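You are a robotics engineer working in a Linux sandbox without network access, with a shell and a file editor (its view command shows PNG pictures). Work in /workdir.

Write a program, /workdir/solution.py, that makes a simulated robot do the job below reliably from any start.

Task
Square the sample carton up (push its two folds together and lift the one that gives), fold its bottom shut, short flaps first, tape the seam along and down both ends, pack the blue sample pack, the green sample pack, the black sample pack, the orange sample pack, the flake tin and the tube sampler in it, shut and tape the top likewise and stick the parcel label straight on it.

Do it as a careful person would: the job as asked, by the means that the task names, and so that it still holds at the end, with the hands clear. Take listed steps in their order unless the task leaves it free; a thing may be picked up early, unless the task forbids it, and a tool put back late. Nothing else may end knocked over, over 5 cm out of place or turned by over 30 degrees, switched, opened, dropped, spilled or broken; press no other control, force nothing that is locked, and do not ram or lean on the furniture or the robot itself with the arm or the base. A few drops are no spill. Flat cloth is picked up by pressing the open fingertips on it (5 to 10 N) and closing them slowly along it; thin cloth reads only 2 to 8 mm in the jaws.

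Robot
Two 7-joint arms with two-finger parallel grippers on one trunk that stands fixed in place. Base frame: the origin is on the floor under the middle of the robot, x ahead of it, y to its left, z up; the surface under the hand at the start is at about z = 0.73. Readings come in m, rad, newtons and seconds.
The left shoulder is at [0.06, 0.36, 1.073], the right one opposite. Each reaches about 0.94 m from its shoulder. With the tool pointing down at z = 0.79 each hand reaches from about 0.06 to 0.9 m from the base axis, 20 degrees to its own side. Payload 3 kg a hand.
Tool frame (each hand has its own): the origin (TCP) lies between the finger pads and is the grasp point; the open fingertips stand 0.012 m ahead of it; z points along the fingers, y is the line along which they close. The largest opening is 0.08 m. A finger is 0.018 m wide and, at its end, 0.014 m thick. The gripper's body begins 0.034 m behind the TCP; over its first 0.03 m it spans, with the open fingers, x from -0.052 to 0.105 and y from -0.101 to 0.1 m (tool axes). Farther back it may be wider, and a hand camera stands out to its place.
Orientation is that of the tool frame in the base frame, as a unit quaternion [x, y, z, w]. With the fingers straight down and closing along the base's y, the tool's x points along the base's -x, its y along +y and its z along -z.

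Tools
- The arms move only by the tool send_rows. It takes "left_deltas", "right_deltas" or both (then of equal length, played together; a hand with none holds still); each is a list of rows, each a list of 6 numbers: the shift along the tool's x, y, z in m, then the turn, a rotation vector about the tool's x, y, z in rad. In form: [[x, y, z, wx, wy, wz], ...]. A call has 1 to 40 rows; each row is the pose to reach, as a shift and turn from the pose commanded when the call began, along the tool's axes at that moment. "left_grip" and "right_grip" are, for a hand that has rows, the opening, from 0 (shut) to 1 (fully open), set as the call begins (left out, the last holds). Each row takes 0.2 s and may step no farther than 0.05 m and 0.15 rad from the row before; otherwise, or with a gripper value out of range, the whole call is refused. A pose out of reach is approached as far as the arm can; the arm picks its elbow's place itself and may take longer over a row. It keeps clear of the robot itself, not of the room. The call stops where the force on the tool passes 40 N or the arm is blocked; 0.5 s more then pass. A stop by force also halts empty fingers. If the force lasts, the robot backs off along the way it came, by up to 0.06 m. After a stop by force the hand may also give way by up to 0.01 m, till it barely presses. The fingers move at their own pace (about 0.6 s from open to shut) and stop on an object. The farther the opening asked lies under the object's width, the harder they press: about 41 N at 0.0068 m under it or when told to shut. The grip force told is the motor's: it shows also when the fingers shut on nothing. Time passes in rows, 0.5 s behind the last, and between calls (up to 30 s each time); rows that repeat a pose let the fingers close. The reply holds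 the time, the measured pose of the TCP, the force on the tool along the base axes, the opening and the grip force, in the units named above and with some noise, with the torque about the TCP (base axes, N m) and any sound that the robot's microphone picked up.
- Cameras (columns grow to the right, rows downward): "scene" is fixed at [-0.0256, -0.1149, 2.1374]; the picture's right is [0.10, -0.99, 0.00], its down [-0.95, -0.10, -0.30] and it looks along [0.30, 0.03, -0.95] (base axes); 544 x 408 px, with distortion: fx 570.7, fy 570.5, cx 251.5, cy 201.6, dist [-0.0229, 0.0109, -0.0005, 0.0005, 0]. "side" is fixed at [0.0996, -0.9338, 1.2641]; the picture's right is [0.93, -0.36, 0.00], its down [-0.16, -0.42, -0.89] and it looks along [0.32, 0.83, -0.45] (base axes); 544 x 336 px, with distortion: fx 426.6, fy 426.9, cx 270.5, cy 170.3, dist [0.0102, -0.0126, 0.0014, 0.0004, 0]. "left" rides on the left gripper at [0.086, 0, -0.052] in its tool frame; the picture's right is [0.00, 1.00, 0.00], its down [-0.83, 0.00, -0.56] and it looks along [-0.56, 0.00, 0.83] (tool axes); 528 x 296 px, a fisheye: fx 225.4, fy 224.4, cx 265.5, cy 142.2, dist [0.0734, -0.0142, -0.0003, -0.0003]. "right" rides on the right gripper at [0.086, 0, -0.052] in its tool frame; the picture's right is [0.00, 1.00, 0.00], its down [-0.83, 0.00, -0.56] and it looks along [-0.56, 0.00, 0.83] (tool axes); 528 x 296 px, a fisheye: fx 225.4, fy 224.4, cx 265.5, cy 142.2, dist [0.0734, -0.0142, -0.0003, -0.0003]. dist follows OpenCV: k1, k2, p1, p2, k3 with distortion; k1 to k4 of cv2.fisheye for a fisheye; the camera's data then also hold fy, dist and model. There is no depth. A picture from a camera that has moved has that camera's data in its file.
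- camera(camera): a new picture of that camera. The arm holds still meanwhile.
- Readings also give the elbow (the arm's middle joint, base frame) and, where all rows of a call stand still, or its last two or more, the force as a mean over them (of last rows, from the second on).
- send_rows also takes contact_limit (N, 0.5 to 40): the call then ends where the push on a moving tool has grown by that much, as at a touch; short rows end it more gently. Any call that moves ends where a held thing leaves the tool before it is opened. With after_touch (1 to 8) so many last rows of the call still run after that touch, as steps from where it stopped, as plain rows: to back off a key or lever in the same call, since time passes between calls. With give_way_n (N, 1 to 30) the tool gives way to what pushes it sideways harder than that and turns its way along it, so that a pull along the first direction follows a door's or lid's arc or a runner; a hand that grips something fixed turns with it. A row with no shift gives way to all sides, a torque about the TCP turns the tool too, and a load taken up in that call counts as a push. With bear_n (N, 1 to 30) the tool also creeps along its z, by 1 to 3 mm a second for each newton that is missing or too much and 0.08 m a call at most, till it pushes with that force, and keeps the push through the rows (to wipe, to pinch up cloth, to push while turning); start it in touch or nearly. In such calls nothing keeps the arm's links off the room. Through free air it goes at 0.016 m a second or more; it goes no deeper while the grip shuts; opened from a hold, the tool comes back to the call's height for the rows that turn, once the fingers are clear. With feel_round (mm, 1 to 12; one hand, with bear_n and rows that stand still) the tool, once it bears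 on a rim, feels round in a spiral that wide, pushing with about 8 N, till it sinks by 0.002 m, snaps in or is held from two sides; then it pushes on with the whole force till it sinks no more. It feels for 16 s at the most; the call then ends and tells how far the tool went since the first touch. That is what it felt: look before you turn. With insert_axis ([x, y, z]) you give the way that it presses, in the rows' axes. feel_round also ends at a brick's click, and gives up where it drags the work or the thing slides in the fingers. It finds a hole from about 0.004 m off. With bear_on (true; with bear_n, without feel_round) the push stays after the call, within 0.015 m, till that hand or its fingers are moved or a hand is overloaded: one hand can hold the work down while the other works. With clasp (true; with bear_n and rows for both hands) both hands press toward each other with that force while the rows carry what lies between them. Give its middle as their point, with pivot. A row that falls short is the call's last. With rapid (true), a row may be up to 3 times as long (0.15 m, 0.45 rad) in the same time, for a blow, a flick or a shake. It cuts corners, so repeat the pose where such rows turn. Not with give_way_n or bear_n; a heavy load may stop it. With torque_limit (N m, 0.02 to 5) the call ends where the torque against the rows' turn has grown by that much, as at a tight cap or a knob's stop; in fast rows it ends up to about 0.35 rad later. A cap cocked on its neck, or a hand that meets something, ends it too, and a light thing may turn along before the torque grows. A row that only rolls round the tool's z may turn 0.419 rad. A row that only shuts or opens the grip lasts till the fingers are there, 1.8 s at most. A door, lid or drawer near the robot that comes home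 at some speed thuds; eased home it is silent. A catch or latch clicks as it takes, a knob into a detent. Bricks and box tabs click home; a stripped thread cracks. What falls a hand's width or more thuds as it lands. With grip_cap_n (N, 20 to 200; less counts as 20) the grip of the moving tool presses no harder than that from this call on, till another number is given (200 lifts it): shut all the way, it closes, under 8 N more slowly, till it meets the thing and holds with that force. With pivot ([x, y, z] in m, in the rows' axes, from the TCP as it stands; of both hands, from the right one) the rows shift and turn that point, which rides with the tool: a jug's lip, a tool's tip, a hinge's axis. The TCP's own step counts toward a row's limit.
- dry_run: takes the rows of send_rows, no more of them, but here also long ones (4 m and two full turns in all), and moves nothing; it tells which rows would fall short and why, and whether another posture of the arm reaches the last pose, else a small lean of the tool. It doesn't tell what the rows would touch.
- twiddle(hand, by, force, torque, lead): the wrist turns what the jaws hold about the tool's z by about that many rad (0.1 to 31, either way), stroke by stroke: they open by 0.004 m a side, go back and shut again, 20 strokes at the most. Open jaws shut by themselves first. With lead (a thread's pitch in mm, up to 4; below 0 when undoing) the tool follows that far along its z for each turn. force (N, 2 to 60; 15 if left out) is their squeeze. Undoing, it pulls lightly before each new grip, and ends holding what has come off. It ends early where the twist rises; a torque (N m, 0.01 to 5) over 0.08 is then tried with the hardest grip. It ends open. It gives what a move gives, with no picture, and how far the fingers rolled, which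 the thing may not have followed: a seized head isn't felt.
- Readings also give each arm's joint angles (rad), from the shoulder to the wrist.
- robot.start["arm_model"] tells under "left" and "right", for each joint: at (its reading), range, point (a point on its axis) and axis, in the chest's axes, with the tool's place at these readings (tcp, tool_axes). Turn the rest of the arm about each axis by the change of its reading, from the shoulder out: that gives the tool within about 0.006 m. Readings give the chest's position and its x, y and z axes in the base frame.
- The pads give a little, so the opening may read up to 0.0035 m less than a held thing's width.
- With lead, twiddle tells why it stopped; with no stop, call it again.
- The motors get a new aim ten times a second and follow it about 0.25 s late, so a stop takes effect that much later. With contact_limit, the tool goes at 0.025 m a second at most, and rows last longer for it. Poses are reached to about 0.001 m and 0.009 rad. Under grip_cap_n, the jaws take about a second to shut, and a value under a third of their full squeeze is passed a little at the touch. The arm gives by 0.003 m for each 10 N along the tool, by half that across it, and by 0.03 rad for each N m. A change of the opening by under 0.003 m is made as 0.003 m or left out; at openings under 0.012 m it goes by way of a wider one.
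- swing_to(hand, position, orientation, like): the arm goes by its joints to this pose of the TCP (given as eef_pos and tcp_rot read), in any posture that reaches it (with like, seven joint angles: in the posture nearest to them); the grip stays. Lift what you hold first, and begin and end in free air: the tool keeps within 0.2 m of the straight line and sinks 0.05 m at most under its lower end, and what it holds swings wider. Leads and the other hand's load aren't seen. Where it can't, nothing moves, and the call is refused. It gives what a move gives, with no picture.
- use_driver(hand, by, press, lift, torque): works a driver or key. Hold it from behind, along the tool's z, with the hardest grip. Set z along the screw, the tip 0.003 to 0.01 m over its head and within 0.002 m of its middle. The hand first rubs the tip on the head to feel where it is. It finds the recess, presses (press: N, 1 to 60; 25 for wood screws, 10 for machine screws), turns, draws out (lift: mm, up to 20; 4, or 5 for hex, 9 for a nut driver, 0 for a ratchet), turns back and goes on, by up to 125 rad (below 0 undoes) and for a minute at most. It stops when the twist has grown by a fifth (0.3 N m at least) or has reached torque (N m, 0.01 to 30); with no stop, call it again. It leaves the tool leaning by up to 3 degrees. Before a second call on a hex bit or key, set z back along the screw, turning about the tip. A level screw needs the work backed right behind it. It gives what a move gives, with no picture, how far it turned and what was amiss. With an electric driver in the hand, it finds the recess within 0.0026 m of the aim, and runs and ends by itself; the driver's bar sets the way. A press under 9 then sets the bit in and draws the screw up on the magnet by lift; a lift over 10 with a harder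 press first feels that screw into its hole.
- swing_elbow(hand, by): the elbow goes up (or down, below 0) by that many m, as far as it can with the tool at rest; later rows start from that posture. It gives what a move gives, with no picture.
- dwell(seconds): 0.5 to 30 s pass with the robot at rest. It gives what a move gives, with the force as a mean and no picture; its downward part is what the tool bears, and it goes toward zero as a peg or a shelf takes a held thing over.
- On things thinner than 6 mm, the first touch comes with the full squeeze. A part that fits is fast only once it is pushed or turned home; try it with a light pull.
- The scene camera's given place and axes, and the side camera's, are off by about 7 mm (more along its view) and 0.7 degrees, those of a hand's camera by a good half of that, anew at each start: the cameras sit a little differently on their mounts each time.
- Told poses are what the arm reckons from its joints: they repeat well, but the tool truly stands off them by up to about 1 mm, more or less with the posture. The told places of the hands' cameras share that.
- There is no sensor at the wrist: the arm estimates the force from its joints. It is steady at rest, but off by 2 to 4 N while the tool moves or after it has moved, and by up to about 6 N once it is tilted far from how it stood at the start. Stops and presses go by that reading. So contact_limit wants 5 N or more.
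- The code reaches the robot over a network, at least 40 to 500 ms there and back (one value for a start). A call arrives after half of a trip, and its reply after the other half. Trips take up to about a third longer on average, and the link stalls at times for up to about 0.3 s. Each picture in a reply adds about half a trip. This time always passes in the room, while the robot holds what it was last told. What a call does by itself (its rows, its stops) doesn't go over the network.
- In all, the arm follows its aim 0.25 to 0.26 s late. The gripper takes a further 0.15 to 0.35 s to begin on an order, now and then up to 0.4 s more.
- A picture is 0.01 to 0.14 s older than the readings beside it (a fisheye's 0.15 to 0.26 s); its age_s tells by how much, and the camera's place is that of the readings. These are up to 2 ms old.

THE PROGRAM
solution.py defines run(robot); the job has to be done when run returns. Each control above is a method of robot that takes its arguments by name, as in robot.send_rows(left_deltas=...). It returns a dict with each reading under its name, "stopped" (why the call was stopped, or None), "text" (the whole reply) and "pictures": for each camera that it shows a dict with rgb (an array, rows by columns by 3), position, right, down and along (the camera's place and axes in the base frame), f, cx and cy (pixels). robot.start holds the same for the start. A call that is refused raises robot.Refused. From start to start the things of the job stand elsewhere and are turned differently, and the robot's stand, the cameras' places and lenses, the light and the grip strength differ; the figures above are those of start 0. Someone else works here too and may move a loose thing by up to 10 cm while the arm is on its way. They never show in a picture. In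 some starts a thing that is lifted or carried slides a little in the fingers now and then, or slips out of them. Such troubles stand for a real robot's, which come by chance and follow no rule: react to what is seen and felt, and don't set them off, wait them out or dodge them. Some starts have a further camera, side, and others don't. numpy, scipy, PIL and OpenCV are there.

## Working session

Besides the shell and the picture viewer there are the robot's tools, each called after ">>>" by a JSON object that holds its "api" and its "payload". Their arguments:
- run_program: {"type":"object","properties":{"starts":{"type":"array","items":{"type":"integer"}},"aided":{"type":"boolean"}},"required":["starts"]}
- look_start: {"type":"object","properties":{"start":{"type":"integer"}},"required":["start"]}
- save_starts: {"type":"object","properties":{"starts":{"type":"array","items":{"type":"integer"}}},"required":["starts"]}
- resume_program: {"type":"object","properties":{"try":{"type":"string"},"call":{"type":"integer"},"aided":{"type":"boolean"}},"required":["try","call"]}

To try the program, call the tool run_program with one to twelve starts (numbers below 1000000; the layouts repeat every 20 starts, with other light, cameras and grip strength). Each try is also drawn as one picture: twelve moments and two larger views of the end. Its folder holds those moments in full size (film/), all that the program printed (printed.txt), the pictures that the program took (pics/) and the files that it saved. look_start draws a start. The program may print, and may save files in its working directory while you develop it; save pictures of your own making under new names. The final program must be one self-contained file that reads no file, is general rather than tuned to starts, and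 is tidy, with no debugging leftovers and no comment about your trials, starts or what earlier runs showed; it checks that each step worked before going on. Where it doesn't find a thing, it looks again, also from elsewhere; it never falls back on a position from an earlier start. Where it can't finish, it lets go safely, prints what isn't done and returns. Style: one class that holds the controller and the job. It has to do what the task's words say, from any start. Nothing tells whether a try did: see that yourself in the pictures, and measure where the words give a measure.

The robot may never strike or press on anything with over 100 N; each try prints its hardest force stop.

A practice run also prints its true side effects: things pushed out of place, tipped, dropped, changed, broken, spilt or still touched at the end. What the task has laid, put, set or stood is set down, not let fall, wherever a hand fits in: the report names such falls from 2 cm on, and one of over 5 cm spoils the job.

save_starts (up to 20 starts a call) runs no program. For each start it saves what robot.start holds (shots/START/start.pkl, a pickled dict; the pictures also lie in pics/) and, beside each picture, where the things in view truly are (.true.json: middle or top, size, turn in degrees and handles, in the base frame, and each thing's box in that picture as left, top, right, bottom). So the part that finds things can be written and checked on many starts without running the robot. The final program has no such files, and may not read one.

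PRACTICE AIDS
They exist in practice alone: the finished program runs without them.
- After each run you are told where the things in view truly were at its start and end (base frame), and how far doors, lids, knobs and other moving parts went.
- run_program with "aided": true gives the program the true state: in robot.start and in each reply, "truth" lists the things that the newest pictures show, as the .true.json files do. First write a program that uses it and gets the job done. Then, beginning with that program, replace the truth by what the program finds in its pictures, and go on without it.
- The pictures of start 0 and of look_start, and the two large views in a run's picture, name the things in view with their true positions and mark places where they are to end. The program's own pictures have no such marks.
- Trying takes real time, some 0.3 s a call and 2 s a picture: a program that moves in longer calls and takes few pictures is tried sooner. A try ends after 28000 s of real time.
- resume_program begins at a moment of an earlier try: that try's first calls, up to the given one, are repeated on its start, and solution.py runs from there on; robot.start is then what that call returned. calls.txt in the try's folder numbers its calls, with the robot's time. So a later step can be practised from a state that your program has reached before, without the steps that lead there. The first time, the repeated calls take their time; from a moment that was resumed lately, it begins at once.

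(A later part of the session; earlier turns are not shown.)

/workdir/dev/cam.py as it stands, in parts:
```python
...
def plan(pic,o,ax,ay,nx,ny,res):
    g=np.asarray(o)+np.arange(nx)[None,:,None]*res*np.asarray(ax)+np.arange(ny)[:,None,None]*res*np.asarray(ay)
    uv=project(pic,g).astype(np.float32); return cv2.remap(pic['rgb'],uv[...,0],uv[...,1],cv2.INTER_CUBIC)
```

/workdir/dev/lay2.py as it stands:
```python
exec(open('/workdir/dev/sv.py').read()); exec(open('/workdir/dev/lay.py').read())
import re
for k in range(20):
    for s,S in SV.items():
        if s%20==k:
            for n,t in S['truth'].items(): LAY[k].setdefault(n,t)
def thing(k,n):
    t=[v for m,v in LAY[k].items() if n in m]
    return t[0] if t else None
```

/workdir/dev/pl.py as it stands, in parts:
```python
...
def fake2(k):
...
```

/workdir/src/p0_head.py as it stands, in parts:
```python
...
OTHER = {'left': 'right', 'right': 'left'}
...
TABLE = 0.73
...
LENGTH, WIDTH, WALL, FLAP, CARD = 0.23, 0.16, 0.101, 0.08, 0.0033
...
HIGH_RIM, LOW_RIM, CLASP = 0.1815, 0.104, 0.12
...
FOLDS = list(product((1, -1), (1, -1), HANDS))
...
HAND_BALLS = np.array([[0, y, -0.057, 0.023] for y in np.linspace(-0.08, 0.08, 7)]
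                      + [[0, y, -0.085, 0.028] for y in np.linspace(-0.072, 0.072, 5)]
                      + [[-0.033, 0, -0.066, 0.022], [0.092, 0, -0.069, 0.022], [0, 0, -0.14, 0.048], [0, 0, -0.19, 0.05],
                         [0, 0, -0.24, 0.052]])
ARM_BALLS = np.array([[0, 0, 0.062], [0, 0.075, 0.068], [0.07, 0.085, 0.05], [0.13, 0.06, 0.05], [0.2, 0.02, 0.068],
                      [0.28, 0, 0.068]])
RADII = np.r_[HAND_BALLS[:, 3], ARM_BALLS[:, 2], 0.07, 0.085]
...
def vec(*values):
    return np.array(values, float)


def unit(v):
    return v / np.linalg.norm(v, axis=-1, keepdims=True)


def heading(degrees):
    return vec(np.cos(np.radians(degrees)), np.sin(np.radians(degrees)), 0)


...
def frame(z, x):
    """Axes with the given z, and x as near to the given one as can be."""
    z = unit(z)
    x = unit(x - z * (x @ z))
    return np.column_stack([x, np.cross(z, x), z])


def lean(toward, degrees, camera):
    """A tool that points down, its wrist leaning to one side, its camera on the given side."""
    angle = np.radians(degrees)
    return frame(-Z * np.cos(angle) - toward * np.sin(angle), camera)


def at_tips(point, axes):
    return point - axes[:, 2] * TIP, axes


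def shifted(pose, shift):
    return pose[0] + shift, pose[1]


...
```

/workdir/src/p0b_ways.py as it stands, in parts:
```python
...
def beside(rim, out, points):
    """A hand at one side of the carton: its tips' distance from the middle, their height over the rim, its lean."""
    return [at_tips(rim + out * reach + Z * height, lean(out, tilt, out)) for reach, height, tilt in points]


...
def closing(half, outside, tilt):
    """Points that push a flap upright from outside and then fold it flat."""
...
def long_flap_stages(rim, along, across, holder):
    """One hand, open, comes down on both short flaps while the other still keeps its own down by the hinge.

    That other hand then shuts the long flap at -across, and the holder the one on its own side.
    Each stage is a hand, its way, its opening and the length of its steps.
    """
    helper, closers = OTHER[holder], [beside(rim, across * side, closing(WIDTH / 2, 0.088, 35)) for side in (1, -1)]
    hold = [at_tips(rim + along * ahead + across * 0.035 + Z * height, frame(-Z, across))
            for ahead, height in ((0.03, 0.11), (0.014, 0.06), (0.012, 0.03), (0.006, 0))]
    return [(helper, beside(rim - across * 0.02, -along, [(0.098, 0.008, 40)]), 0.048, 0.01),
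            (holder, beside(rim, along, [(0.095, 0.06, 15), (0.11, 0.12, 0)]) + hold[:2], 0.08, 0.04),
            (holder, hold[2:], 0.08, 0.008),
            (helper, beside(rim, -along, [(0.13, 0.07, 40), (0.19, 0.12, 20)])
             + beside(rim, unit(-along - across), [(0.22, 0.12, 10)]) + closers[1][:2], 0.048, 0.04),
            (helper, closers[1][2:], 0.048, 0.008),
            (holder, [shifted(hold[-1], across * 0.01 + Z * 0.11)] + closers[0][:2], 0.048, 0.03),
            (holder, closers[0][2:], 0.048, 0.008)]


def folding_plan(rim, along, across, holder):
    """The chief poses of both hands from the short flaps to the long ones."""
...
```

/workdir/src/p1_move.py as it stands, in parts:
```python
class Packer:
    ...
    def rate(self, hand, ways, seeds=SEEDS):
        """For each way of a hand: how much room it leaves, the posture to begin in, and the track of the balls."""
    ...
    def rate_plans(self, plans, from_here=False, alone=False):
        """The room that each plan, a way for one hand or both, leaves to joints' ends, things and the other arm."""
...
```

```bash
cd /workdir; cat dev/harness.py dev/build.py dev/lg.sh dev/pl.py dev/fake.py; ls runs | tail -15; ls dev
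```

```text
import base64, os, sys, pickle, time, traceback
np.set_printoptions(precision=4, suppress=True, linewidth=220)


class Dev(Packer):
    count = 0

    def note(self, *items):
        with open('log.txt', 'a') as f:
            print(*[round(float(i), 3) if isinstance(i, (float, np.floating)) else i for i in items], file=f)

    def call(self, control, **a):
        try:
            reply = Packer.call(self, control, **a)
        except self.robot.Refused as e:
            self.note('   REFUSED', control, e)
            raise
        self.count += 1
        f, names = sys._getframe(1), []
        while f and f.f_code.co_name not in ('run', 'attempt') and len(names) < 3:
            if f.f_code.co_name not in ('move', 'shift', '<listcomp>'): names.append(f.f_code.co_name)
            f = f.f_back
        odd = [l for l in reply.get('text', '').split('\n') if l and not l.startswith(('t:', 'left_', 'right_', 'chest', 'taken', 'right joints', 'left joints', 'truth', 'stops so far'))]
        hands = [h for h in HANDS if h + '_deltas' in a or a.get('hand') == h]
        self.note('#%d %.0fs %s %s' % (self.count, self.reading['t'], '<'.join(names), a.get('camera', '')),
                  *['%s p%s F%s o%.4f' % (h[0], self.pose(h)[0].round(4), self.force(h).round(1), self.opening(h)) for h in hands], ' / '.join(odd)[:170])
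        if control == 'camera':
            self.shots = getattr(self, 'shots', []) + [dict(n=self.count, name=a['camera'], pic=reply['pictures'][a['camera']], opening={h: self.opening(h) for h in HANDS},
                                                            truth=reply.get('truth'), mount=dict(self.mount), hue=dict(self.table_hue))]
            pickle.dump(self.shots[-1], open('shot%03d.pkl' % self.count, 'wb')); self.shots = []
        T = {t['name']: t for t in reply.get('truth') or []}
        old = getattr(self, 'ang', None); old = old if isinstance(old, dict) else {}
        ang = {''.join(w[0].upper() if w in ('bottom', 'top') else w[0] for w in n.split()[2:4]): round(t['now']) for n, t in sorted(T.items()) if 'now' in t and 'carton' in n}
        if 'sample carton' in T: ang['c'] = '%s,%s,%s' % (T['sample carton']['centre'], T['sample carton']['yaw'], T['sample carton']['tilt'])
        if 'sample carton inside' in T: ang['in'] = T['sample carton inside']['top']
        new = {k: v for k, v in ang.items() if old.get(k) != v and k != 'bw'}
        if new: self.note('      T', *['%s=%s' % (k, str(v).replace(' ', '')) for k, v in new.items()])
        self.ang = {**old, **ang}
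        return reply


def run(robot):
    job = Dev(robot) if STATE is None else Dev.__new__(Dev)
    if STATE is not None:
        job.__dict__.update(pickle.loads(base64.b64decode(STATE)))
        job.robot = robot
    for name in STEPS:
        t0 = time.process_time()
        job.note('==== ' + name)
        try:
            exec(name if name.startswith('job') else 'job.' + name, dict(globals(), job=job))
        except Exception:
            e = sys.exc_info(); print('FAILED in', name, repr(e[1]), [(f.name, f.lineno) for f in traceback.extract_tb(e[2])][2:]); job.note('FAILED', repr(e[1]))
            break
        state = {k: v for k, v in job.__dict__.items() if k != 'robot'}
        state['reading'] = {k: v for k, v in job.reading.items() if k not in ('pictures', 'truth')}
        pickle.dump(state, open('state%03d.pkl' % job.count, 'wb'))
        print(name[:40], 'done: call', job.count, 't=%.0f' % job.reading['t'], 'cpu %.1f' % (time.process_time() - t0))
#!/usr/bin/env python3
# build.py [-r TRY CALL] step step ...   (no steps: final program)
import sys,os,base64,py_compile
a=sys.argv[1:]; state=None
if a and a[0]=='-r':
    state=base64.b64encode(open('/workdir/runs/%s/state%03d.pkl'%(a[1],int(a[2])),'rb').read()).decode(); a=a[3:]
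src=''.join(open('/workdir/src/'+f).read() for f in sorted(os.listdir('/workdir/src')) if f.endswith('.py'))
src+=open('/workdir/dev/harness.py').read()+'\n\nSTEPS = %r\nSTATE = %r\n'%([s if '(' in s or s.startswith('job') else s+'()' for s in a],state)
open('/workdir/solution.py','w').write(src); py_compile.compile('/workdir/solution.py',doraise=True)
#!/bin/bash
d=$(ls -d /workdir/runs/* | tail -${1:-1} | head -1); echo $d; grep -v "picture<" $d/log.txt | sed -e "s/ o0\.0[0-9]*//g" -e 's/<<module>//' -e 's/  */ /g' | cut -c1-${2:-190}
import pickle,numpy as np,time,os
_g={}; exec(open('/workdir/dev/lay2.py').read(),_g); LAY,thing,SV=_g['LAY'],_g['thing'],_g['SV']
parts=[f for f in sorted(os.listdir('/workdir/src')) if f.endswith('.py')]
exec(compile(''.join(open('/workdir/src/'+f).read() for f in parts),'src','exec'))
np.set_printoptions(precision=3,suppress=True,linewidth=220)
class FakeRobot:
    def __init__(s,k): s.start=pickle.load(open(f'/workdir/shots/{k}/start.pkl','rb'))
def fake(k):
    f=Packer(FakeRobot(k)); r=vec(*LAY[k]['sample carton']['centre'][:2],0.73)
    if k==4: r=vec(0.437,0,0.73)
    b=thing(k,'board') or dict(centre=r+vec(-0.01,0.255,0),yaw=-90); bc=vec(*b['centre'][:2],0.73)
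    l=thing(k,'leaflet') or dict(centre=vec(bc[0]+0.305,r[1],0),yaw=-90); d=heading(l['yaw']+90); up=unit(d*0.135+Z*0.265)
    f.things['leaflet']=block(vec(*l['centre'][:2],0.8625)-d*0.029,(heading(l['yaw']),np.cross(up,heading(l['yaw'])),up),(0.42,0.004,0.297))[None]
    f.things['goods']=level_block(*bc[:2],b['yaw'],0.73,(0.22,0.33,0.038))[None]
    g=thing(k,'gun') or dict(handles=[r+vec(-0.085,-0.36,0)],yaw=0); h=vec(*g['handles'][0][:2],0.756); ex=heading(g['yaw']); ey=np.cross(Z,ex)
    f.things['gun']=np.array([level_block(*(h+ex*0.13+ey*0.026)[:2],g['yaw']+a,0.73,(0.102,0.06,0.055)) for a in(0,60,120)]+[level_block(*(h+ex*0.09)[:2],g['yaw'],0.73,(0.3,0.04,0.045))])
    t=thing(k,'label'); f.things['feeder']=level_block(t['centre'][0]+0.02,t['centre'][1],0,0.73,(0.14,0.12,0.075))[None]
    return f,bc,h
def fm(r): return ' '.join('   .' if v<-1.5 else '%4.1f'%v for v in r)

def fake2(k):
    f=Packer(FakeRobot(k)); c=LAY[k]['sample carton']; g=thing(k,'gun'); b=thing(k,'board'); l=thing(k,'leaflet'); t=thing(k,'label')
    f.lying=vec(*c['centre'][:2],c['yaw'],2)
    if k==4: f.lying[:2]=(0.581,-0.03) if 0 else c['centre'][:2]
    h=vec(*g['handles'][0][:2],0)+spin(Z,g['yaw'])@DISC
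    lf=vec(*l['centre'][:2],0)-heading(l['yaw']+90)*0.0965 if l else vec(b['centre'][0]+0.23,f.lying[1]-0.05,0)
    f.places=dict(board=vec(*b['centre'][:2],b['yaw']+90),gun=vec(*h[:2],g['yaw']),label=vec(t['centre'][0]-0.008,t['centre'][1],t['yaw']+90),leaflet=vec(*lf[:2],l['yaw']+90 if l else 0))
    f.mark_things(); f.note=print
    return f
exec(open('/workdir/dev/sv.py').read())
import os
src=open('/workdir/src/p0_head.py').read()+'class F:\n    def __init__(s): s.mount={h:np.zeros(6) for h in HANDS}; s.table_hue={}\n    def opening(s,h): return 0.08\n'+open('/workdir/src/p2_see.py').read()
if os.path.exists('/workdir/src/p3_find.py'): src+=open('/workdir/src/p3_find.py').read()
exec(compile(src,'src','exec'))
def draw(f,view,blocks,sc=2,col=(0,255,255),im=None):
    if im is None: im=cv2.resize(view['rgb'][...,::-1],None,fx=sc,fy=sc,interpolation=cv2.INTER_CUBIC)
    for u,v in f.outline_points(view,blocks,None,0.005)[2]:
        u,v=int(round((u+.5)*sc-.5)),int(round((v+.5)*sc-.5))
        if 0<=u<im.shape[1] and 0<=v<im.shape[0]: im[v,u]=col
    return im
034_start8
035_start6
036_start6
037_start6
038_start6
039_start6
040_start6
041_start6
042_start6
043_start6
044_start6
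045_start6
046_start6
047_start6
048_start6
base.py
bk.py
bk0.py
build.py
cal.py
cam.py
e1.py
e10.py
e11.py
e12.py
e13.py
e14.py
e15.py
e16.py
e17.py
e18.py
e19.py
e2.py
e20.py
e21.py
e22.py
e23.py
e24.py
e25.py
e26.py
e27.py
e28.py
e29.py
e3.py
e30.py
e31.py
e32.py
e4.py
e5.py
e6.py
e7.py
e8.py
e9.py
fake.py
h1.py
h2.py
harness.py
kin.py
lay.py
lay2.py
lg.sh
mk.sh
mont.py
off.py
pl.py
st.py
st1.py
st2.py
st3.py
st4.py
st5.py
st6.py
st7.py
sv.py
```

View /workdir/start0/pics/000_side.png

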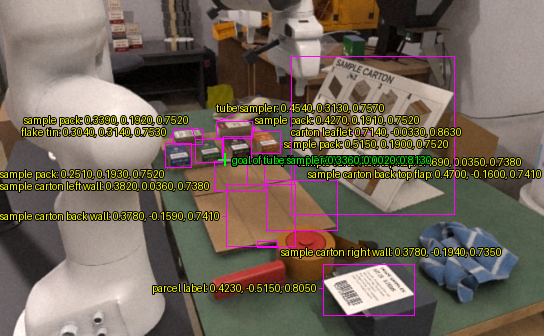

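```bash
cd /workdir; cat > dev/an1.py <<'EOF'
exec(open('/workdir/dev/pl.py').read())
names=['h%d'%i for i in range(len(HAND_BALLS))]+['a%d'%i for i in range(len(ARM_BALLS))]+['upper','elbow']
def explain(f,plan):
    tr={}; rooms={}
    for h in plan:
        room,post,t=f.rate(h,[plan[h]]); tr[h]=t[:,0]; rooms[h]=room[0]
    out=[]
    if len(tr)==2:
        for i,(l,r) in enumerate(zip(tr['left'],tr['right'])):
            g=np.linalg.norm(l[:,None]-r[None],axis=2)-RADII-RADII[:,None]; a,b=np.unravel_index(g.argmin(),g.shape)
            out.append('%d:%s-%s %.0f'%(i,names[a],names[b],g.min()*1000))
    return {h:round(v,2) for h,v in rooms.items()},out
if __name__=='__main__':
    f=fake2(6)
    for psi,W in ((90,(0.431,-0.08)),(60,(0.44,-0.08))):
      for rimh in (HIGH_RIM,LOW_RIM):
        rim=vec(*W,TABLE+rimh); al=heading(psi); ac=np.cross(Z,al)
        print(psi,rimh)
        for e,s,h in FOLDS:
            r,o=explain(f,folding_plan(rim,al*e,ac*s,h))
            if min(r.values())>-1: print(' ',e,s,h,r,' | '.join(x for x in o if int(x.split()[-1])<10))
EOF
python3 dev/an1.py; cat dev/e17.py | head -80
```

```text
90 0.1815
  1 1 left {'left': np.float64(0.48), 'right': np.float64(1.0)} 6:h16-a2 -41 | 7:h16-a2 -27 | 8:h15-a3 -47
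  -1 1 right {'right': np.float64(0.65), 'left': np.float64(1.0)} 6:a1-h16 -29 | 7:a1-h16 -20 | 8:a2-h15 -23
  -1 -1 right {'right': np.float64(1.0), 'left': np.float64(0.8)} 6:h16-a2 -52 | 7:h15-a1 -33
90 0.104
  1 1 left {'left': np.float64(0.24), 'right': np.float64(1.0)} 0:a1-a1 -3 | 6:h16-a1 -32 | 7:h16-a2 -17 | 8:h16-a3 -34
  -1 1 right {'right': np.float64(0.52), 'left': np.float64(1.0)} 6:a1-h16 -27 | 7:a1-h16 -20 | 8:a2-h15 -23
  -1 -1 right {'right': np.float64(1.0), 'left': np.float64(0.5)} 6:h16-a2 -43 | 7:h15-a1 -34
60 0.1815
  1 1 left {'left': np.float64(1.0), 'right': np.float64(0.65)} 6:h16-a1 -28 | 7:h16-a1 -19 | 8:h15-a2 -19
  1 -1 left {'left': np.float64(1.0), 'right': np.float64(0.27)} 3:a1-a1 8 | 4:a1-a1 4 | 6:a3-h16 -64 | 7:a1-a0 -27
  1 -1 right {'right': np.float64(0.87), 'left': np.float64(0.07)} 0:a0-a3 2 | 5:h16-a4 0 | 6:h15-a1 -7 | 7:h15-a1 -14
  -1 1 left {'left': np.float64(0.37), 'right': np.float64(1.0)} 0:a0-a3 4 | 1:h16-elbow -1 | 2:a1-elbow -96 | 3:h16-a4 -99 | 4:h16-a4 -45 | 6:h16-a1 -29 | 7:h16-a1 -19 | 8:h15-a2 -18
  -1 1 right {'right': np.float64(0.73), 'left': np.float64(1.0)} 6:a2-h16 -55 | 7:a3-h16 -49 | 8:a3-h15 -78 | 9:a4-h16 -6
  -1 -1 right {'right': np.float64(0.73), 'left': np.float64(1.0)} 6:h15-a1 -8 | 7:h15-a1 -14
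60 0.104
  1 1 left {'left': np.float64(0.75), 'right': np.float64(0.89)} 0:a1-a1 -5 | 6:h16-a1 -23 | 7:h16-a1 -20 | 8:h15-a2 -9
  -1 1 left {'left': np.float64(0.65), 'right': np.float64(1.0)} 2:a1-elbow -80 | 3:h16-a4 -73 | 4:h16-a4 -20 | 6:h16-a1 -28 | 7:h16-a1 -18 | 8:h15-a2 -13
  -1 1 right {'right': np.float64(0.74), 'left': np.float64(1.0)} 6:a2-h16 -44 | 7:a3-h16 -36 | 8:a3-h15 -78 | 9:a4-h16 9
def run(robot):
    b=B(robot)
    o,e,n=carton(b); print(o,e,b.ang()); E=np.c_[e,n,Z]
    def st(tag): print(tag,b.ang(),'FL',(b.force('left')@E).round(1),'FR',(b.force('right')@E).round(1),b.last['stopped'] or '')
    def two(d,pts,ln,**kw): return b.both(side(o,d,pts,ln),side(o,-d,pts,ln),**kw)
    two(e,[(0.14,0.14)],15); two(n,[(0.18,0.14),(0.17,0.035)],0)
    two(n,[(0.13,0.04),(0.11,0.045),(0.093,0.06)],0,step=0.008,hold=3); st('0')
    for th in (5,10,15,20,25,30,40):
        two(n,arc(0.08,(th,),0.06),min(th,25),step=0.002,hold=3); st(th)
        if b.last['stopped']: return
    two(n,arc(0.08,(60,75,85,90),0.045),30,step=0.006,hold=3); st(90)
    two(n,arc(0.08,(94,),0.045),30,step=0.006,hold=3); st(94)
    b.pic('side','s3'); b.take(robot.dwell(seconds=8))
    two(n,[(0.05,0.05),(0.1,0.14)],30,hold=3); st('rest'); b.pic('side','s4')
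    b.go('right',V(0.42,-0.40,1.0),DOWN); b.pic('scene','c0'); b.pic('left','l0')
    o,e,n=carton(b); print(o,e)
```

```bash
cd /workdir; dev/lg.sh 1 200 | tail -40; ls runs/048_start6 runs/048_start6/film
```

```text
 T bB=-2 lw=84 rw=84 c=[0.353,-0.072,0.879],-90.0,87 in=[0.432,-0.072,0.927]
#31 86s stand_up r p[ 0.5133 -0.0901 0.9821] F[-4.1 -3.2 11.3] 
 T bB=0 c=[0.351,-0.072,0.862],-90.0,90 in=[0.433,-0.072,0.906]
#32 89s squeeze<stand_up r p[ 0.5135 -0.0901 0.9821] F[-3.4 -0.4 2. ] 
 T c=[0.351,-0.072,0.861],-90.0,90
#33 90s stand_up r p[ 0.5132 -0.0691 1.0241] F[-0.8 -1.5 2. ] 
choose (120, 240) 1.0 1.0
#34 94s glide<approach<look l p[0.3667 0.0232 1.1245] F[-0.2 0. -1.2] r p[ 0.3685 -0.1972 1.124 ] F[-0.3 -2.2 2.6] 
refit [ 0.4309 -0.0784 90.0561 83.8398 0.6697 -0.3344 -0.9653 -0.6841] 0.89
==== spread_long_flaps()
choose (1,) 1.0 1.0
#37 100s glide<approach<work_astride l p[ 0.3719 -0.079 1.0328] F[-1. 0.8 0.7] r p[ 0.4903 -0.0781 1.0338] F[-0.1 -2.7 1.1] 
#38 102s work_astride<spread_long_flaps l p[ 0.3719 -0.079 0.9836] F[ 0.2 -0.8 0.6] r p[ 0.4899 -0.0788 0.9841] F[-0.7 -1.1 1.4] 
#39 106s work_astride<spread_long_flaps l p[ 0.2948 -0.0797 0.9132] F[-4.3 1.1 2.3] r p[ 0.5671 -0.0781 0.914 ] F[ 1.6 -2.5 6.5] 
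 T bB=-104 fB=-104 fT=1 c=[0.35,-0.072,0.861],-90.0,90 in=[0.431,-0.072,0.906]
#40 107s work_astride<spread_long_flaps 
#41 109s work_astride<spread_long_flaps l p[ 0.2921 -0.0784 1.0523] F[ 0. -1.1 -0.7] r p[ 0.5699 -0.0785 1.0524] F[-0.4 -1.3 1.1] 
 T bB=-56 fB=-56 in=[0.432,-0.072,0.906]
choose (120, 240) 1.0 1.0
#42 113s glide<approach<look l p[0.368 0.031 1.1203] F[-0.4 -0.8 -0.7] r p[ 0.3676 -0.1884 1.1208] F[ 0. -1. 2.5] 
refit [ 0.4299 -0.079 89.6204 84.7566 -53.7614 -1.5883 -56.6998 -1.4658] 0.865
==== fold()
choose (1,) 1.0 1.0
#45 115s glide<approach<work_astride l p[0.4307 0.0643 1.0433] F[ 0.1 -0.2 -0.5] r p[ 0.4292 -0.2221 1.0429] F[-0.1 -1. 3.4] 
#46 117s work_astride<fold l p[0.431 0.064 0.9582] F[-0.1 -0.5 1. ] r p[ 0.4282 -0.2225 0.9589] F[-0.2 -1.3 1.9] 
#47 122s work_astride<fold l p[ 0.4317 -0.0025 0.8971] F[ 1.3 -3.7 3.1] r p[ 0.4294 -0.1555 0.8967] F[-1.4 0.4 5.3] 
 T lB=128 lw=88 rB=128 rw=88 c=[0.35,-0.078,0.861],-89.0,90 in=[0.432,-0.077,0.906]
#48 131s work_astride<fold 
 T lB=129
choose (-1,) 0.612 0.612
#49 132s fold l p[0.4309 0.0117 0.93 ] F[ 0.3 -0.7 0.4] r p[ 0.4291 -0.1691 0.9306] F[ 0. -2.4 3. ] 
 T bB=-55 lB=78 rB=78 c=[0.349,-0.079,0.861],-89.0,90 in=[0.431,-0.078,0.906]
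#50 133s fold r p[ 0.4089 -0.1843 0.9292] F[-1.3 -1.9 2.9] 
 T lB=77 rB=77 c=[0.349,-0.08,0.861],-89.0,90
#51 138s fold l p[ 0.4655 -0.0643 0.9838] F[-1.6 -0.7 0.7] 
#52 140s fold l p[ 0.4658 -0.0726 0.9239] F[-0.6 -1.1 1.1] 
 T lB=88 rB=89 c=[0.349,-0.081,0.861],-89.0,90 in=[0.431,-0.081,0.906]
#53 144s fold r p[ 0.2643 -0.1226 1.0439] F[-0.8 -2. 3.4] right hand out of reach, approached as far as the arm can: row 16 (row 16: the arm would meet the other arm; short by 0.019 m and 0.087 rad)
 T c=[0.35,-0.082,0.861],-90.0,90 in=[0.432,-0.082,0.906]
FAILED RuntimeError('a pose was out of reach')
runs/048_start6:
calls.txt
film
film.png
log.txt
pics
printed.txt
shot023.pkl
shot024.pkl
shot035.pkl
shot036.pkl
shot043.pkl
shot044.pkl
solution.py
state009.pkl
state024.pkl
state036.pkl
state044.pkl

runs/048_start6/film:
00_8s.png
01_23s.png
02_28s.png
03_42s.png
04_49s.png
05_76s.png
06_85s.png
07_100s.png
08_106s.png
09_122s.png
10_131s.png
11_144s.png
```

```bash
cd /workdir; cat > dev/an2.py <<'EOF'
exec(open('/workdir/dev/an1.py').read().split("if __name__")[0])
HL,CAM,CL=20,-1,0
def long_flap_stages(rim, along, across, holder):
    helper = OTHER[holder]
    pts=closing(WIDTH / 2, 0.088, 35)
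    closers = [beside(rim, across, pts), beside(rim, -across, [(a,b,max(c,CL)) for a,b,c in pts])]
    hold = [at_tips(rim + along * ahead + across * 0.035 + Z * height, lean(across,HL,across*CAM))
            for ahead, height in ((0.03, 0.11), (0.014, 0.06), (0.012, 0.03), (0.006, 0))]
    return [(helper, beside(rim - across * 0.02, -along, [(0.098, 0.008, 40)]), 0.048, 0.01),
            (holder, beside(rim, along, [(0.095, 0.06, 15), (0.11, 0.12, 0)]) + hold[:2], 0.08, 0.04),
            (holder, hold[2:], 0.08, 0.008),
            (helper, beside(rim, -along, [(0.13, 0.07, 40), (0.19, 0.12, 20)])
             + beside(rim, unit(-along - across), [(0.22, 0.12, 10)]) + closers[1][:2], 0.048, 0.04),
            (helper, closers[1][2:], 0.048, 0.008),
            (holder, [shifted(hold[-1], across * 0.04 + Z * 0.09)] + closers[0][:2], 0.048, 0.03),
            (holder, closers[0][2:], 0.048, 0.008)]
f=fake2(6)
for HL,CAM,CL in ((0,1,0),(0,1,20),(15,1,0),(15,1,20),(25,-1,0),(25,-1,20)):
    print(HL,CAM,CL)
    for rimh in (LOW_RIM,):
      for W in ((0.40,-0.08),(0.45,-0.08)):
        row=[]
        for psi in range(-10,111,10):
            rim=vec(*W,TABLE+rimh); al=heading(psi); ac=np.cross(Z,al)
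            row.append(f.rate_plans([folding_plan(rim,al*e,ac*s,h) for e,s,h in FOLDS],alone=True)[0].max())
        print('  ',rimh,W,fm(row))
EOF
time python3 dev/an2.py
```

```text
0 1 0
   0.104 (0.4, -0.08)  0.0 -0.0 -0.1 -0.2  0.4  0.3  0.1  0.3 -0.2 -0.6 -0.2 -0.1 -0.5
   0.104 (0.45, -0.08)  0.2  0.1 -0.1 -0.2  0.6  0.5  0.4  0.1 -0.3 -0.6 -0.5 -0.1  0.2
0 1 20
   0.104 (0.4, -0.08)  0.0 -0.0 -0.1 -0.2  0.2  0.3  0.4  0.3 -0.2 -0.3 -0.2 -0.1 -0.5
   0.104 (0.45, -0.08)  0.1  0.1 -0.1 -0.2 -0.9  0.5  0.4  0.1 -0.1 -0.1 -0.1 -0.1 -0.1
15 1 0
   0.104 (0.4, -0.08)  0.3  0.5  0.4  0.5  0.4  0.3  0.4  0.6  0.4  0.6  0.4  0.7  0.8
   0.104 (0.45, -0.08)  0.8  0.7  0.5  0.2  0.6  0.5  0.6  0.4  0.7  0.6  0.6  0.9  0.5
15 1 20
   0.104 (0.4, -0.08)  0.2  0.5  0.4  0.3  0.2  0.3  0.4  0.6  0.4  0.6  0.4  0.7  0.8
   0.104 (0.45, -0.08)  0.8  0.7  0.5  0.2 -0.7  0.5  0.6  0.7  0.7  0.6  0.6  0.9  0.5
25 -1 0
   0.104 (0.4, -0.08)    .    .    .    .    .    .  0.4    .    .    .    .    .    .
   0.104 (0.45, -0.08)    .    .    .    .    .    . -0.3  0.5    .    .    .    .    .
25 -1 20
   0.104 (0.4, -0.08)    .    .    .    .    .    .  0.4    .    .    .    .    .    .
   0.104 (0.45, -0.08)    .    .    .    .    .    .    .    .    .    .    .    .    .
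real	0m35.877s
user	0m35.921s
sys	0m0.084s
```

```bash
cd /workdir; python3 - <<'EOF'
p='src/p0b_ways.py'; s=open(p).read()
s=s.replace("across * 0.035 + Z * height, frame(-Z, across))","across * 0.03 + Z * height, lean(across, 15, across))")
s=s.replace("[shifted(hold[-1], across * 0.01 + Z * 0.11)]","[shifted(hold[-1], across * 0.04 + Z * 0.09)]")
open(p,'w').write(s)
EOF
python3 dev/build.py -r 048_start6 44 fold
```

```text
(no output)
```

>>> {"api": "resume_program", "payload": {"try": "048_start6", "call": 44, "aided": true}}

```text
start 6: the program ran to its end; ended at 181 s after 23 calls; force stops 0; side effects: none; picture: runs/049_start6/film.png
truly, at the start (base frame, m): sample carton middle [0.462, -0.043, 0.732], turned -86.0 degrees; sample pack middle [0.351, 0.16, 0.752], turned 0.0 degrees; sample carton inside top [0.417, -0.046, 0.813], turned -86.0 degrees; sample pack middle [0.439, 0.16, 0.752], turned 0.0 degrees; sample pack middle [0.527, 0.16, 0.752], turned 0.0 degrees; sample pack middle [0.615, 0.16, 0.752], turned 0.0 degrees; flake tin middle [0.402, 0.282, 0.753], turned -90.0 degrees; tube sampler middle [0.552, 0.282, 0.757], turned -90.0 degrees; parcel label middle [0.527, -0.57, 0.805], turned -89.0 degrees; sample board middle [0.482, 0.212, 0.735], turned -90.0 degrees; sample carton back top flap middle [0.564, -0.196, 0.741], turned to 0.1 degrees (shut 90.0, open 0.0); sample carton back wall middle [0.473, -0.202, 0.741], turned to 178.0 degrees (shut 90.0, open 0.0); red tape gun middle [0.509, -0.404, 0.759], turned -8.0 degrees; sample carton right wall middle [0.475, -0.237, 0.735], turned to 2.0 degrees (shut 90.0, open 0.0); muslin middle [0.663, 0.44, 0.752], its own corners [[0.67, 0.476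, 0.731], [0.763, 0.472, 0.75], [0.599, 0.44, 0.772], [0.529, 0.456, 0.735]], 20% lying open; sample carton back bottom flap middle [0.382, -0.209, 0.741], turned to 0.1 degrees (shut 90.0, open 0.0)
truly, at the end (base frame, m): sample carton middle [0.274, -0.073, 0.857], turned -90.0 degrees; sample pack middle [0.349, 0.167, 0.752], turned 0.0 degrees; sample carton inside top [0.355, -0.072, 0.904], turned -90.0 degrees; sample pack middle [0.437, 0.167, 0.752], turned 0.0 degrees; sample pack middle [0.525, 0.167, 0.752], turned 0.0 degrees; sample pack middle [0.613, 0.166, 0.752], turned 0.0 degrees; flake tin middle [0.402, 0.288, 0.753], turned -90.0 degrees; tube sampler middle [0.552, 0.287, 0.757], turned -90.0 degrees; parcel label middle [0.527, -0.57, 0.805], turned -89.0 degrees; sample carton back bottom flap middle [0.452, -0.079, 0.95], turned to -23.9 degrees (shut 90.0, open 0.0); sample carton left bottom flap middle [0.353, 0.002, 0.915], turned to 76.7 degrees (shut 90.0, open 0.0); sample carton right bottom flap middle [0.357, -0.152, 0.909], turned to 86.7 degrees (shut 90.0, open 0.0); sample carton back wall middle [0.438, -0.079, 0.861], turned to 92.4 degrees (shut 90.0, open 0.0); sample carton left wall middle [0.356, 0.041, 0.859], turned to 87.6 degrees (shut 90.0, open 0.0); sample carton right wall middle [0.356, -0.193, 0.859], turned to 87.6 degrees (shut 90.0, open 0.0); sample carton front bottom flap middle [0.239, -0.073, 0.93], turned to -55.8 degrees (shut 90.0, open 0.0)
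truly, parts that move: sample carton back top flap turns from 90 (shut) to 0 (open) degrees: 0.1 at the start, -1.2 to 0.3 on the way, -1.2 at the end; sample carton back wall turns from 90 (shut) to 0 (open) degrees: 178 at the start, 45 to 178 on the way, 92.4 at the end; sample carton right wall turns from 90 (shut) to 0 (open) degrees: 2 at the start, 2 to 135 on the way, 87.6 at the end; sample carton back bottom flap turns from 90 (shut) to 0 (open) degrees: 0.1 at the start, -103.7 to 0.1 on the way, -23.9 at the end; sample carton left wall turns from 90 (shut) to 0 (open) degrees: 2 at the start, 2 to 135 on the way, 87.6 at the end; sample carton left bottom flap turns from 90 (shut) to 0 (open) degrees: 0.1 at the start, 0.1 to 128.5 on the way, 76.7 at the end; sample carton right bottom flap turns from 90 (shut) to 0 (open) degrees: -0.1 at the start, -0.1 to 129 on the way, 86.7 at the end; sample carton left top flap turns from 90 (shut) to 0 (open) degrees: 0.1 at the start, 0.1 to 0.1 on the way, 0.1 at the end
FAILED in fold() RuntimeError('the carton was not found') [('fold', 1034), ('see_carton', 999), ('view_carton', 902)]
```

```bash
cd /workdir; dev/lg.sh 1 200 | tail -40; cat dev/e23.py; cat dev/e24.py; sed -n 1,200p dev/e22.py
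```

```text
/workdir/runs/049_start6
==== fold()
choose (-1, 1, 'right') 0.656 0.656
#45 115s glide<approach<work_astride l p[0.4306 0.0641 1.0432] F[ 0. 0.5 -0.5] r p[ 0.4289 -0.2222 1.043 ] F[-0.6 -0.9 3.4] 
#46 117s work_astride<fold l p[0.431 0.0637 0.9585] F[ 0.9 -0.3 1.4] r p[ 0.4295 -0.2219 0.9586] F[ 0. -1.2 2. ] 
#47 122s work_astride<fold l p[ 0.4307 -0.0026 0.8972] F[ 0.3 -3.8 3.1] r p[ 0.4305 -0.1557 0.8966] F[-1.5 -0.3 4.9] 
 T lB=128 lw=88 rB=129 rw=88 c=[0.35,-0.079,0.861],-89.0,90 in=[0.431,-0.077,0.906]
#48 131s work_astride<fold 
#49 132s fold l p[0.4303 0.011 0.9282] F[-0.4 -1.3 2.1] r p[ 0.4296 -0.1688 0.9283] F[-0.8 -2.7 3.5] 
 T bB=-55 lB=82 rB=82 c=[0.349,-0.079,0.861],-88.0,90
#50 133s fold l p[0.4503 0.0268 0.9288] F[ 0.8 -1. -1.1] 
 T lB=77 rB=81 c=[0.354,-0.072,0.861],-91.0,90 in=[0.436,-0.073,0.906]
#51 138s fold r p[ 0.3971 -0.0922 0.9833] F[-1. -0.9 3.2] 
 T rB=77
#52 140s fold r p[ 0.3974 -0.0843 0.9239] F[ 0.6 -2. 5.5] 
 T fB=-62 lB=90 rB=90 c=[0.354,-0.07,0.861],-91.0,90 in=[0.436,-0.072,0.906]
#53 144s fold l p[ 0.598 -0.0787 0.959 ] F[-1.2 -0.6 0.3] 
 T in=[0.436,-0.071,0.906]
#54 151s fold l p[ 0.4728 -0.0785 0.9328] F[3.6 0.7 9.6] 
 T bB=-13 fB=-56 c=[0.289,-0.072,0.861],-90.0,90 in=[0.371,-0.072,0.906]
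#55 154s fold r p[ 0.2629 -0.0774 0.9587] F[-0.9 -0.5 1.3] 
 T bB=-25 bT=-1 lB=77 rB=77 rw=87 c=[0.273,-0.07,0.857],-90.0,89 in=[0.353,-0.07,0.904]
#56 159s fold r p[ 0.3893 -0.0779 0.9283] F[-1. -0.4 1.4] 
 T bB=-24 rB=87 rw=88 c=[0.274,-0.073,0.857],-90.0,89 in=[0.355,-0.072,0.904]
#57 170s fold 
#58 172s fold l p[ 0.5361 -0.079 1.0611] F[-1.3 -0.8 -0.7] r p[ 0.3247 -0.0786 1.0622] F[-0.6 -0.2 2. ] 
choose (120, 240) 1.0 1.0
#59 176s glide<approach<look l p[0.3666 0.0311 1.1155] F[-0.7 -0.2 0.4] r p[ 0.3667 -0.1889 1.1151] F[ 2.7 -3. 2.6] 
refit [ 0.4413 -0.0796 89.726 85.2704 38.6985 90. 54.0039 90.028 ] 0.29
choose (90, 270) 1.0 1.0
#62 179s glide<approach<look l p[0.4291 0.0636 1.1406] F[-1.8 -0.8 0.1] r p[ 0.4299 -0.2226 1.1404] F[ 0.4 -2. 2.4] 
refit [ 0.3549 -0.0759 89.6781 87.8388 57.1455 90. 35.2664 89.4852] 0.41
choose (60, 300) 1.0 1.0
#65 181s glide<approach<look l p[0.511 0.0611 1.165 ] F[-0.5 -0.4 -0.7] r p[ 0.51 -0.2182 1.1659] F[-1.2 -1. 2.1] 
refit [ 0.3574 -0.0722 89.7895 87.6028 45. 90. 45.0617 90. ] 0.437
FAILED RuntimeError('the carton was not found')
def run(robot):
    b=B(robot)
    o=V(0.454,-0.123,0.9115); e=V(np.cos(np.radians(50)),np.sin(np.radians(50)),0); n=np.cross(Z,e); E=np.c_[e,n,Z]
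    def rol():
        p,R=b.pose('right'); G=R@frame(-Z,x=-X).T; return p-G@(PG-ROL)
    def st(tag): print(tag,((rol()-o)@E).round(4),'FR',(b.force('right')@E).round(1),b.last['stopped'] or '')
    def press(d,F,way=None):
        kw=dict(bear_n=F,insert_axis=[float(v) for v in b.cmd['right'][1].T@d])
        return b.way('right',way,step=0.007,**kw) if way else b.go('right',hold=12,**kw)
    RL=frame(lean(n,30,n)[:,2],x=-e)
    def hold(s):
        b.go('left',*tcp(o+e*s+n*0.02+Z*0.05,RL)); b.go('left',*tcp(o+e*s+n*0.02+Z*0.01,RL),step=0.01,hold=1); b.go('left',hold=12,bear_n=20,bear_on=True)
    b.go('left',*tcp(o+e*0.28+Z*0.1,lean(e,55,-e))); b.pic('left','l0')
    b.go('left',*tcp(o+e*0.15+Z*0.1,RL))
    hold(0.07)
    b.go('right',*gunpose(o-e*0.138-Z*0.008,e,35),step=0.02,hold=2); st('free'); f0=b.force('right')@e
    s=-0.134
    for k in range(8):
        s+=0.002; b.go('right',*gunpose(o+e*s-Z*0.008,e,35),hold=2); st('s')
        if f0-b.force('right')@e>5: break
    for z in (-0.03,-0.06):
        b.go('right',*gunpose(o+e*s+Z*z,e,35),step=0.007,hold=2); st('w')
    for pt in (40,44,48,52,56):
        b.go('right',*gunpose(o+e*s-Z*0.06,e,pt),turn=0.05,hold=2); st(pt)
        if 'snap' in b.last['text']: break
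    b.go('right',*gunpose(o-e*0.16-Z*0.05,e,45),step=0.01); b.go('right',*gunpose(o-e*0.16+Z*0.1,e,60),step=0.02,hold=2); b.pic('side','s0')
def run(robot):
    b=B(robot)
    b.go('left',b.pose('left')[0]+Z*0.06); b.go('left',V(0.45,0.2,1.05))
    a=np.radians(-8); ex=V(np.cos(a),np.sin(a),0); ey=np.cross(Z,ex); H=V(0.414,-0.408,0.759)
    G0=np.column_stack([ex,ey,Z]); R=frame(-Z,x=-ex); p=H+G0@PG
    b.go('right',b.pose('right')[0]+V(0.12,0,0)); b.go('right',p+Z*0.25+X*0.05,R,turn=0.1); b.go('right',p+Z*0.012,R,step=0.03,hold=2); b.rep('above',['right'])
    b.go('right',p-Z*0.001,R,step=0.003,hold=2); b.rep('down',['right']); b.grip('right',0.7); b.go('right',p+Z*0.15)
    L=V(0.47,-0.57,0.805)
    R=frame(V(np.cos(1.0),0,-np.sin(1.0)),x=Y)
    b.go('right',L+V(-0.02,0,0.12),frame(-Z,x=Y),grip=1); b.pic('right','h0')
    b.go('right',L+V(-0.03,0,0.06),R); b.pic('right','h1'); b.pic('side','s1'); print(b.last['right_joint angles'])
    b.go('right',L-R[:,2]*0.03,R,grip=0.5); b.pic('right','h2'); b.pic('side','s2'); print(b.T('parcel label'),b.T('red tape gun'))
def run(robot):
    b=B(robot)
    o=V(0.451,-0.12,0.9115); e=V(np.cos(np.radians(49)),np.sin(np.radians(49)),0); n=np.cross(Z,e); E=np.c_[e,n,Z]
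    def rol():
        p,R=b.pose('right'); G=R@frame(-Z,x=-X).T; return p-G@(PG-ROL)
    def st(tag): print(tag,((rol()-o)@E).round(4),'FR',(b.force('right')@E).round(1),b.last['stopped'] or '')
    def press(d,F,way=None):
        kw=dict(bear_n=F,insert_axis=[float(v) for v in b.cmd['right'][1].T@d])
        return b.way('right',way,step=0.007,**kw) if way else b.go('right',hold=12,**kw)
    RL=frame(lean(n,30,n)[:,2],x=-e)
    def hold(s):
        b.go('left',*tcp(o+e*s+n*0.02+Z*0.05,RL)); b.go('left',*tcp(o+e*s+n*0.02+Z*0.01,RL),step=0.01,hold=1); b.go('left',hold=12,bear_n=20,bear_on=True)
    hold(-0.05)
    for pt,z in ((92,-0.08),(102,-0.07),(115,-0.06)):
        b.go('right',*gunpose(o+e*0.14+Z*z,e,pt),step=0.02,hold=2); st(('free',pt))
        b.go('right',*gunpose(o+e*0.121+Z*z,e,pt),step=0.004,hold=2); st('on')
        b.go('right',*gunpose(o+e*0.121+Z*(z+0.035),e,pt),step=0.007,hold=2); st('rolled')
    b.go('right',*gunpose(o+e*0.15-Z*0.025,e,100),step=0.01); st('off')
    b.go('right',*gunpose(o+e*0.15+Z*0.06,e,90),step=0.02); st('off')
    b.go('left',b.pose('left')[0]+Z*0.04); b.go('left',b.pose('left')[0]+n*0.2)
    b.way('right',[gunpose(o+Z*0.06,e,60),gunpose(o-e*0.145+Z*0.05,e,35)]); st('over')
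    hold(0.07)
    b.go('right',*gunpose(o-e*0.145-Z*0.005,e,35),step=0.02,hold=2); st('free')
    press(e,7); st('bear')
    s=(rol()-o)@e; press(e,7,[gunpose(o+e*s-Z*0.055,e,35)]); st('down')
    s=(rol()-o)@e
    for pt in (44,48,52,56):
        b.go('right',*gunpose(o+e*s-Z*0.055,e,pt),turn=0.05,hold=2); st(pt)
        if 'snap' in b.last['text']: break
    b.go('right',*gunpose(o-e*0.16-Z*0.05,e,45),step=0.01); b.go('right',*gunpose(o-e*0.16+Z*0.1,e,60),step=0.02,hold=2); b.pic('side','s0')
    b.go('left',b.pose('left')[0]+Z*0.06); b.go('left',*tcp(o+e*0.27+Z*0.02,frame(-Z,x=-e)@rot(Y,0)));b.go('left',*tcp(o+e*0.3+Z*0.04,lean(e,35,-e))); b.pic('left','l0')
```

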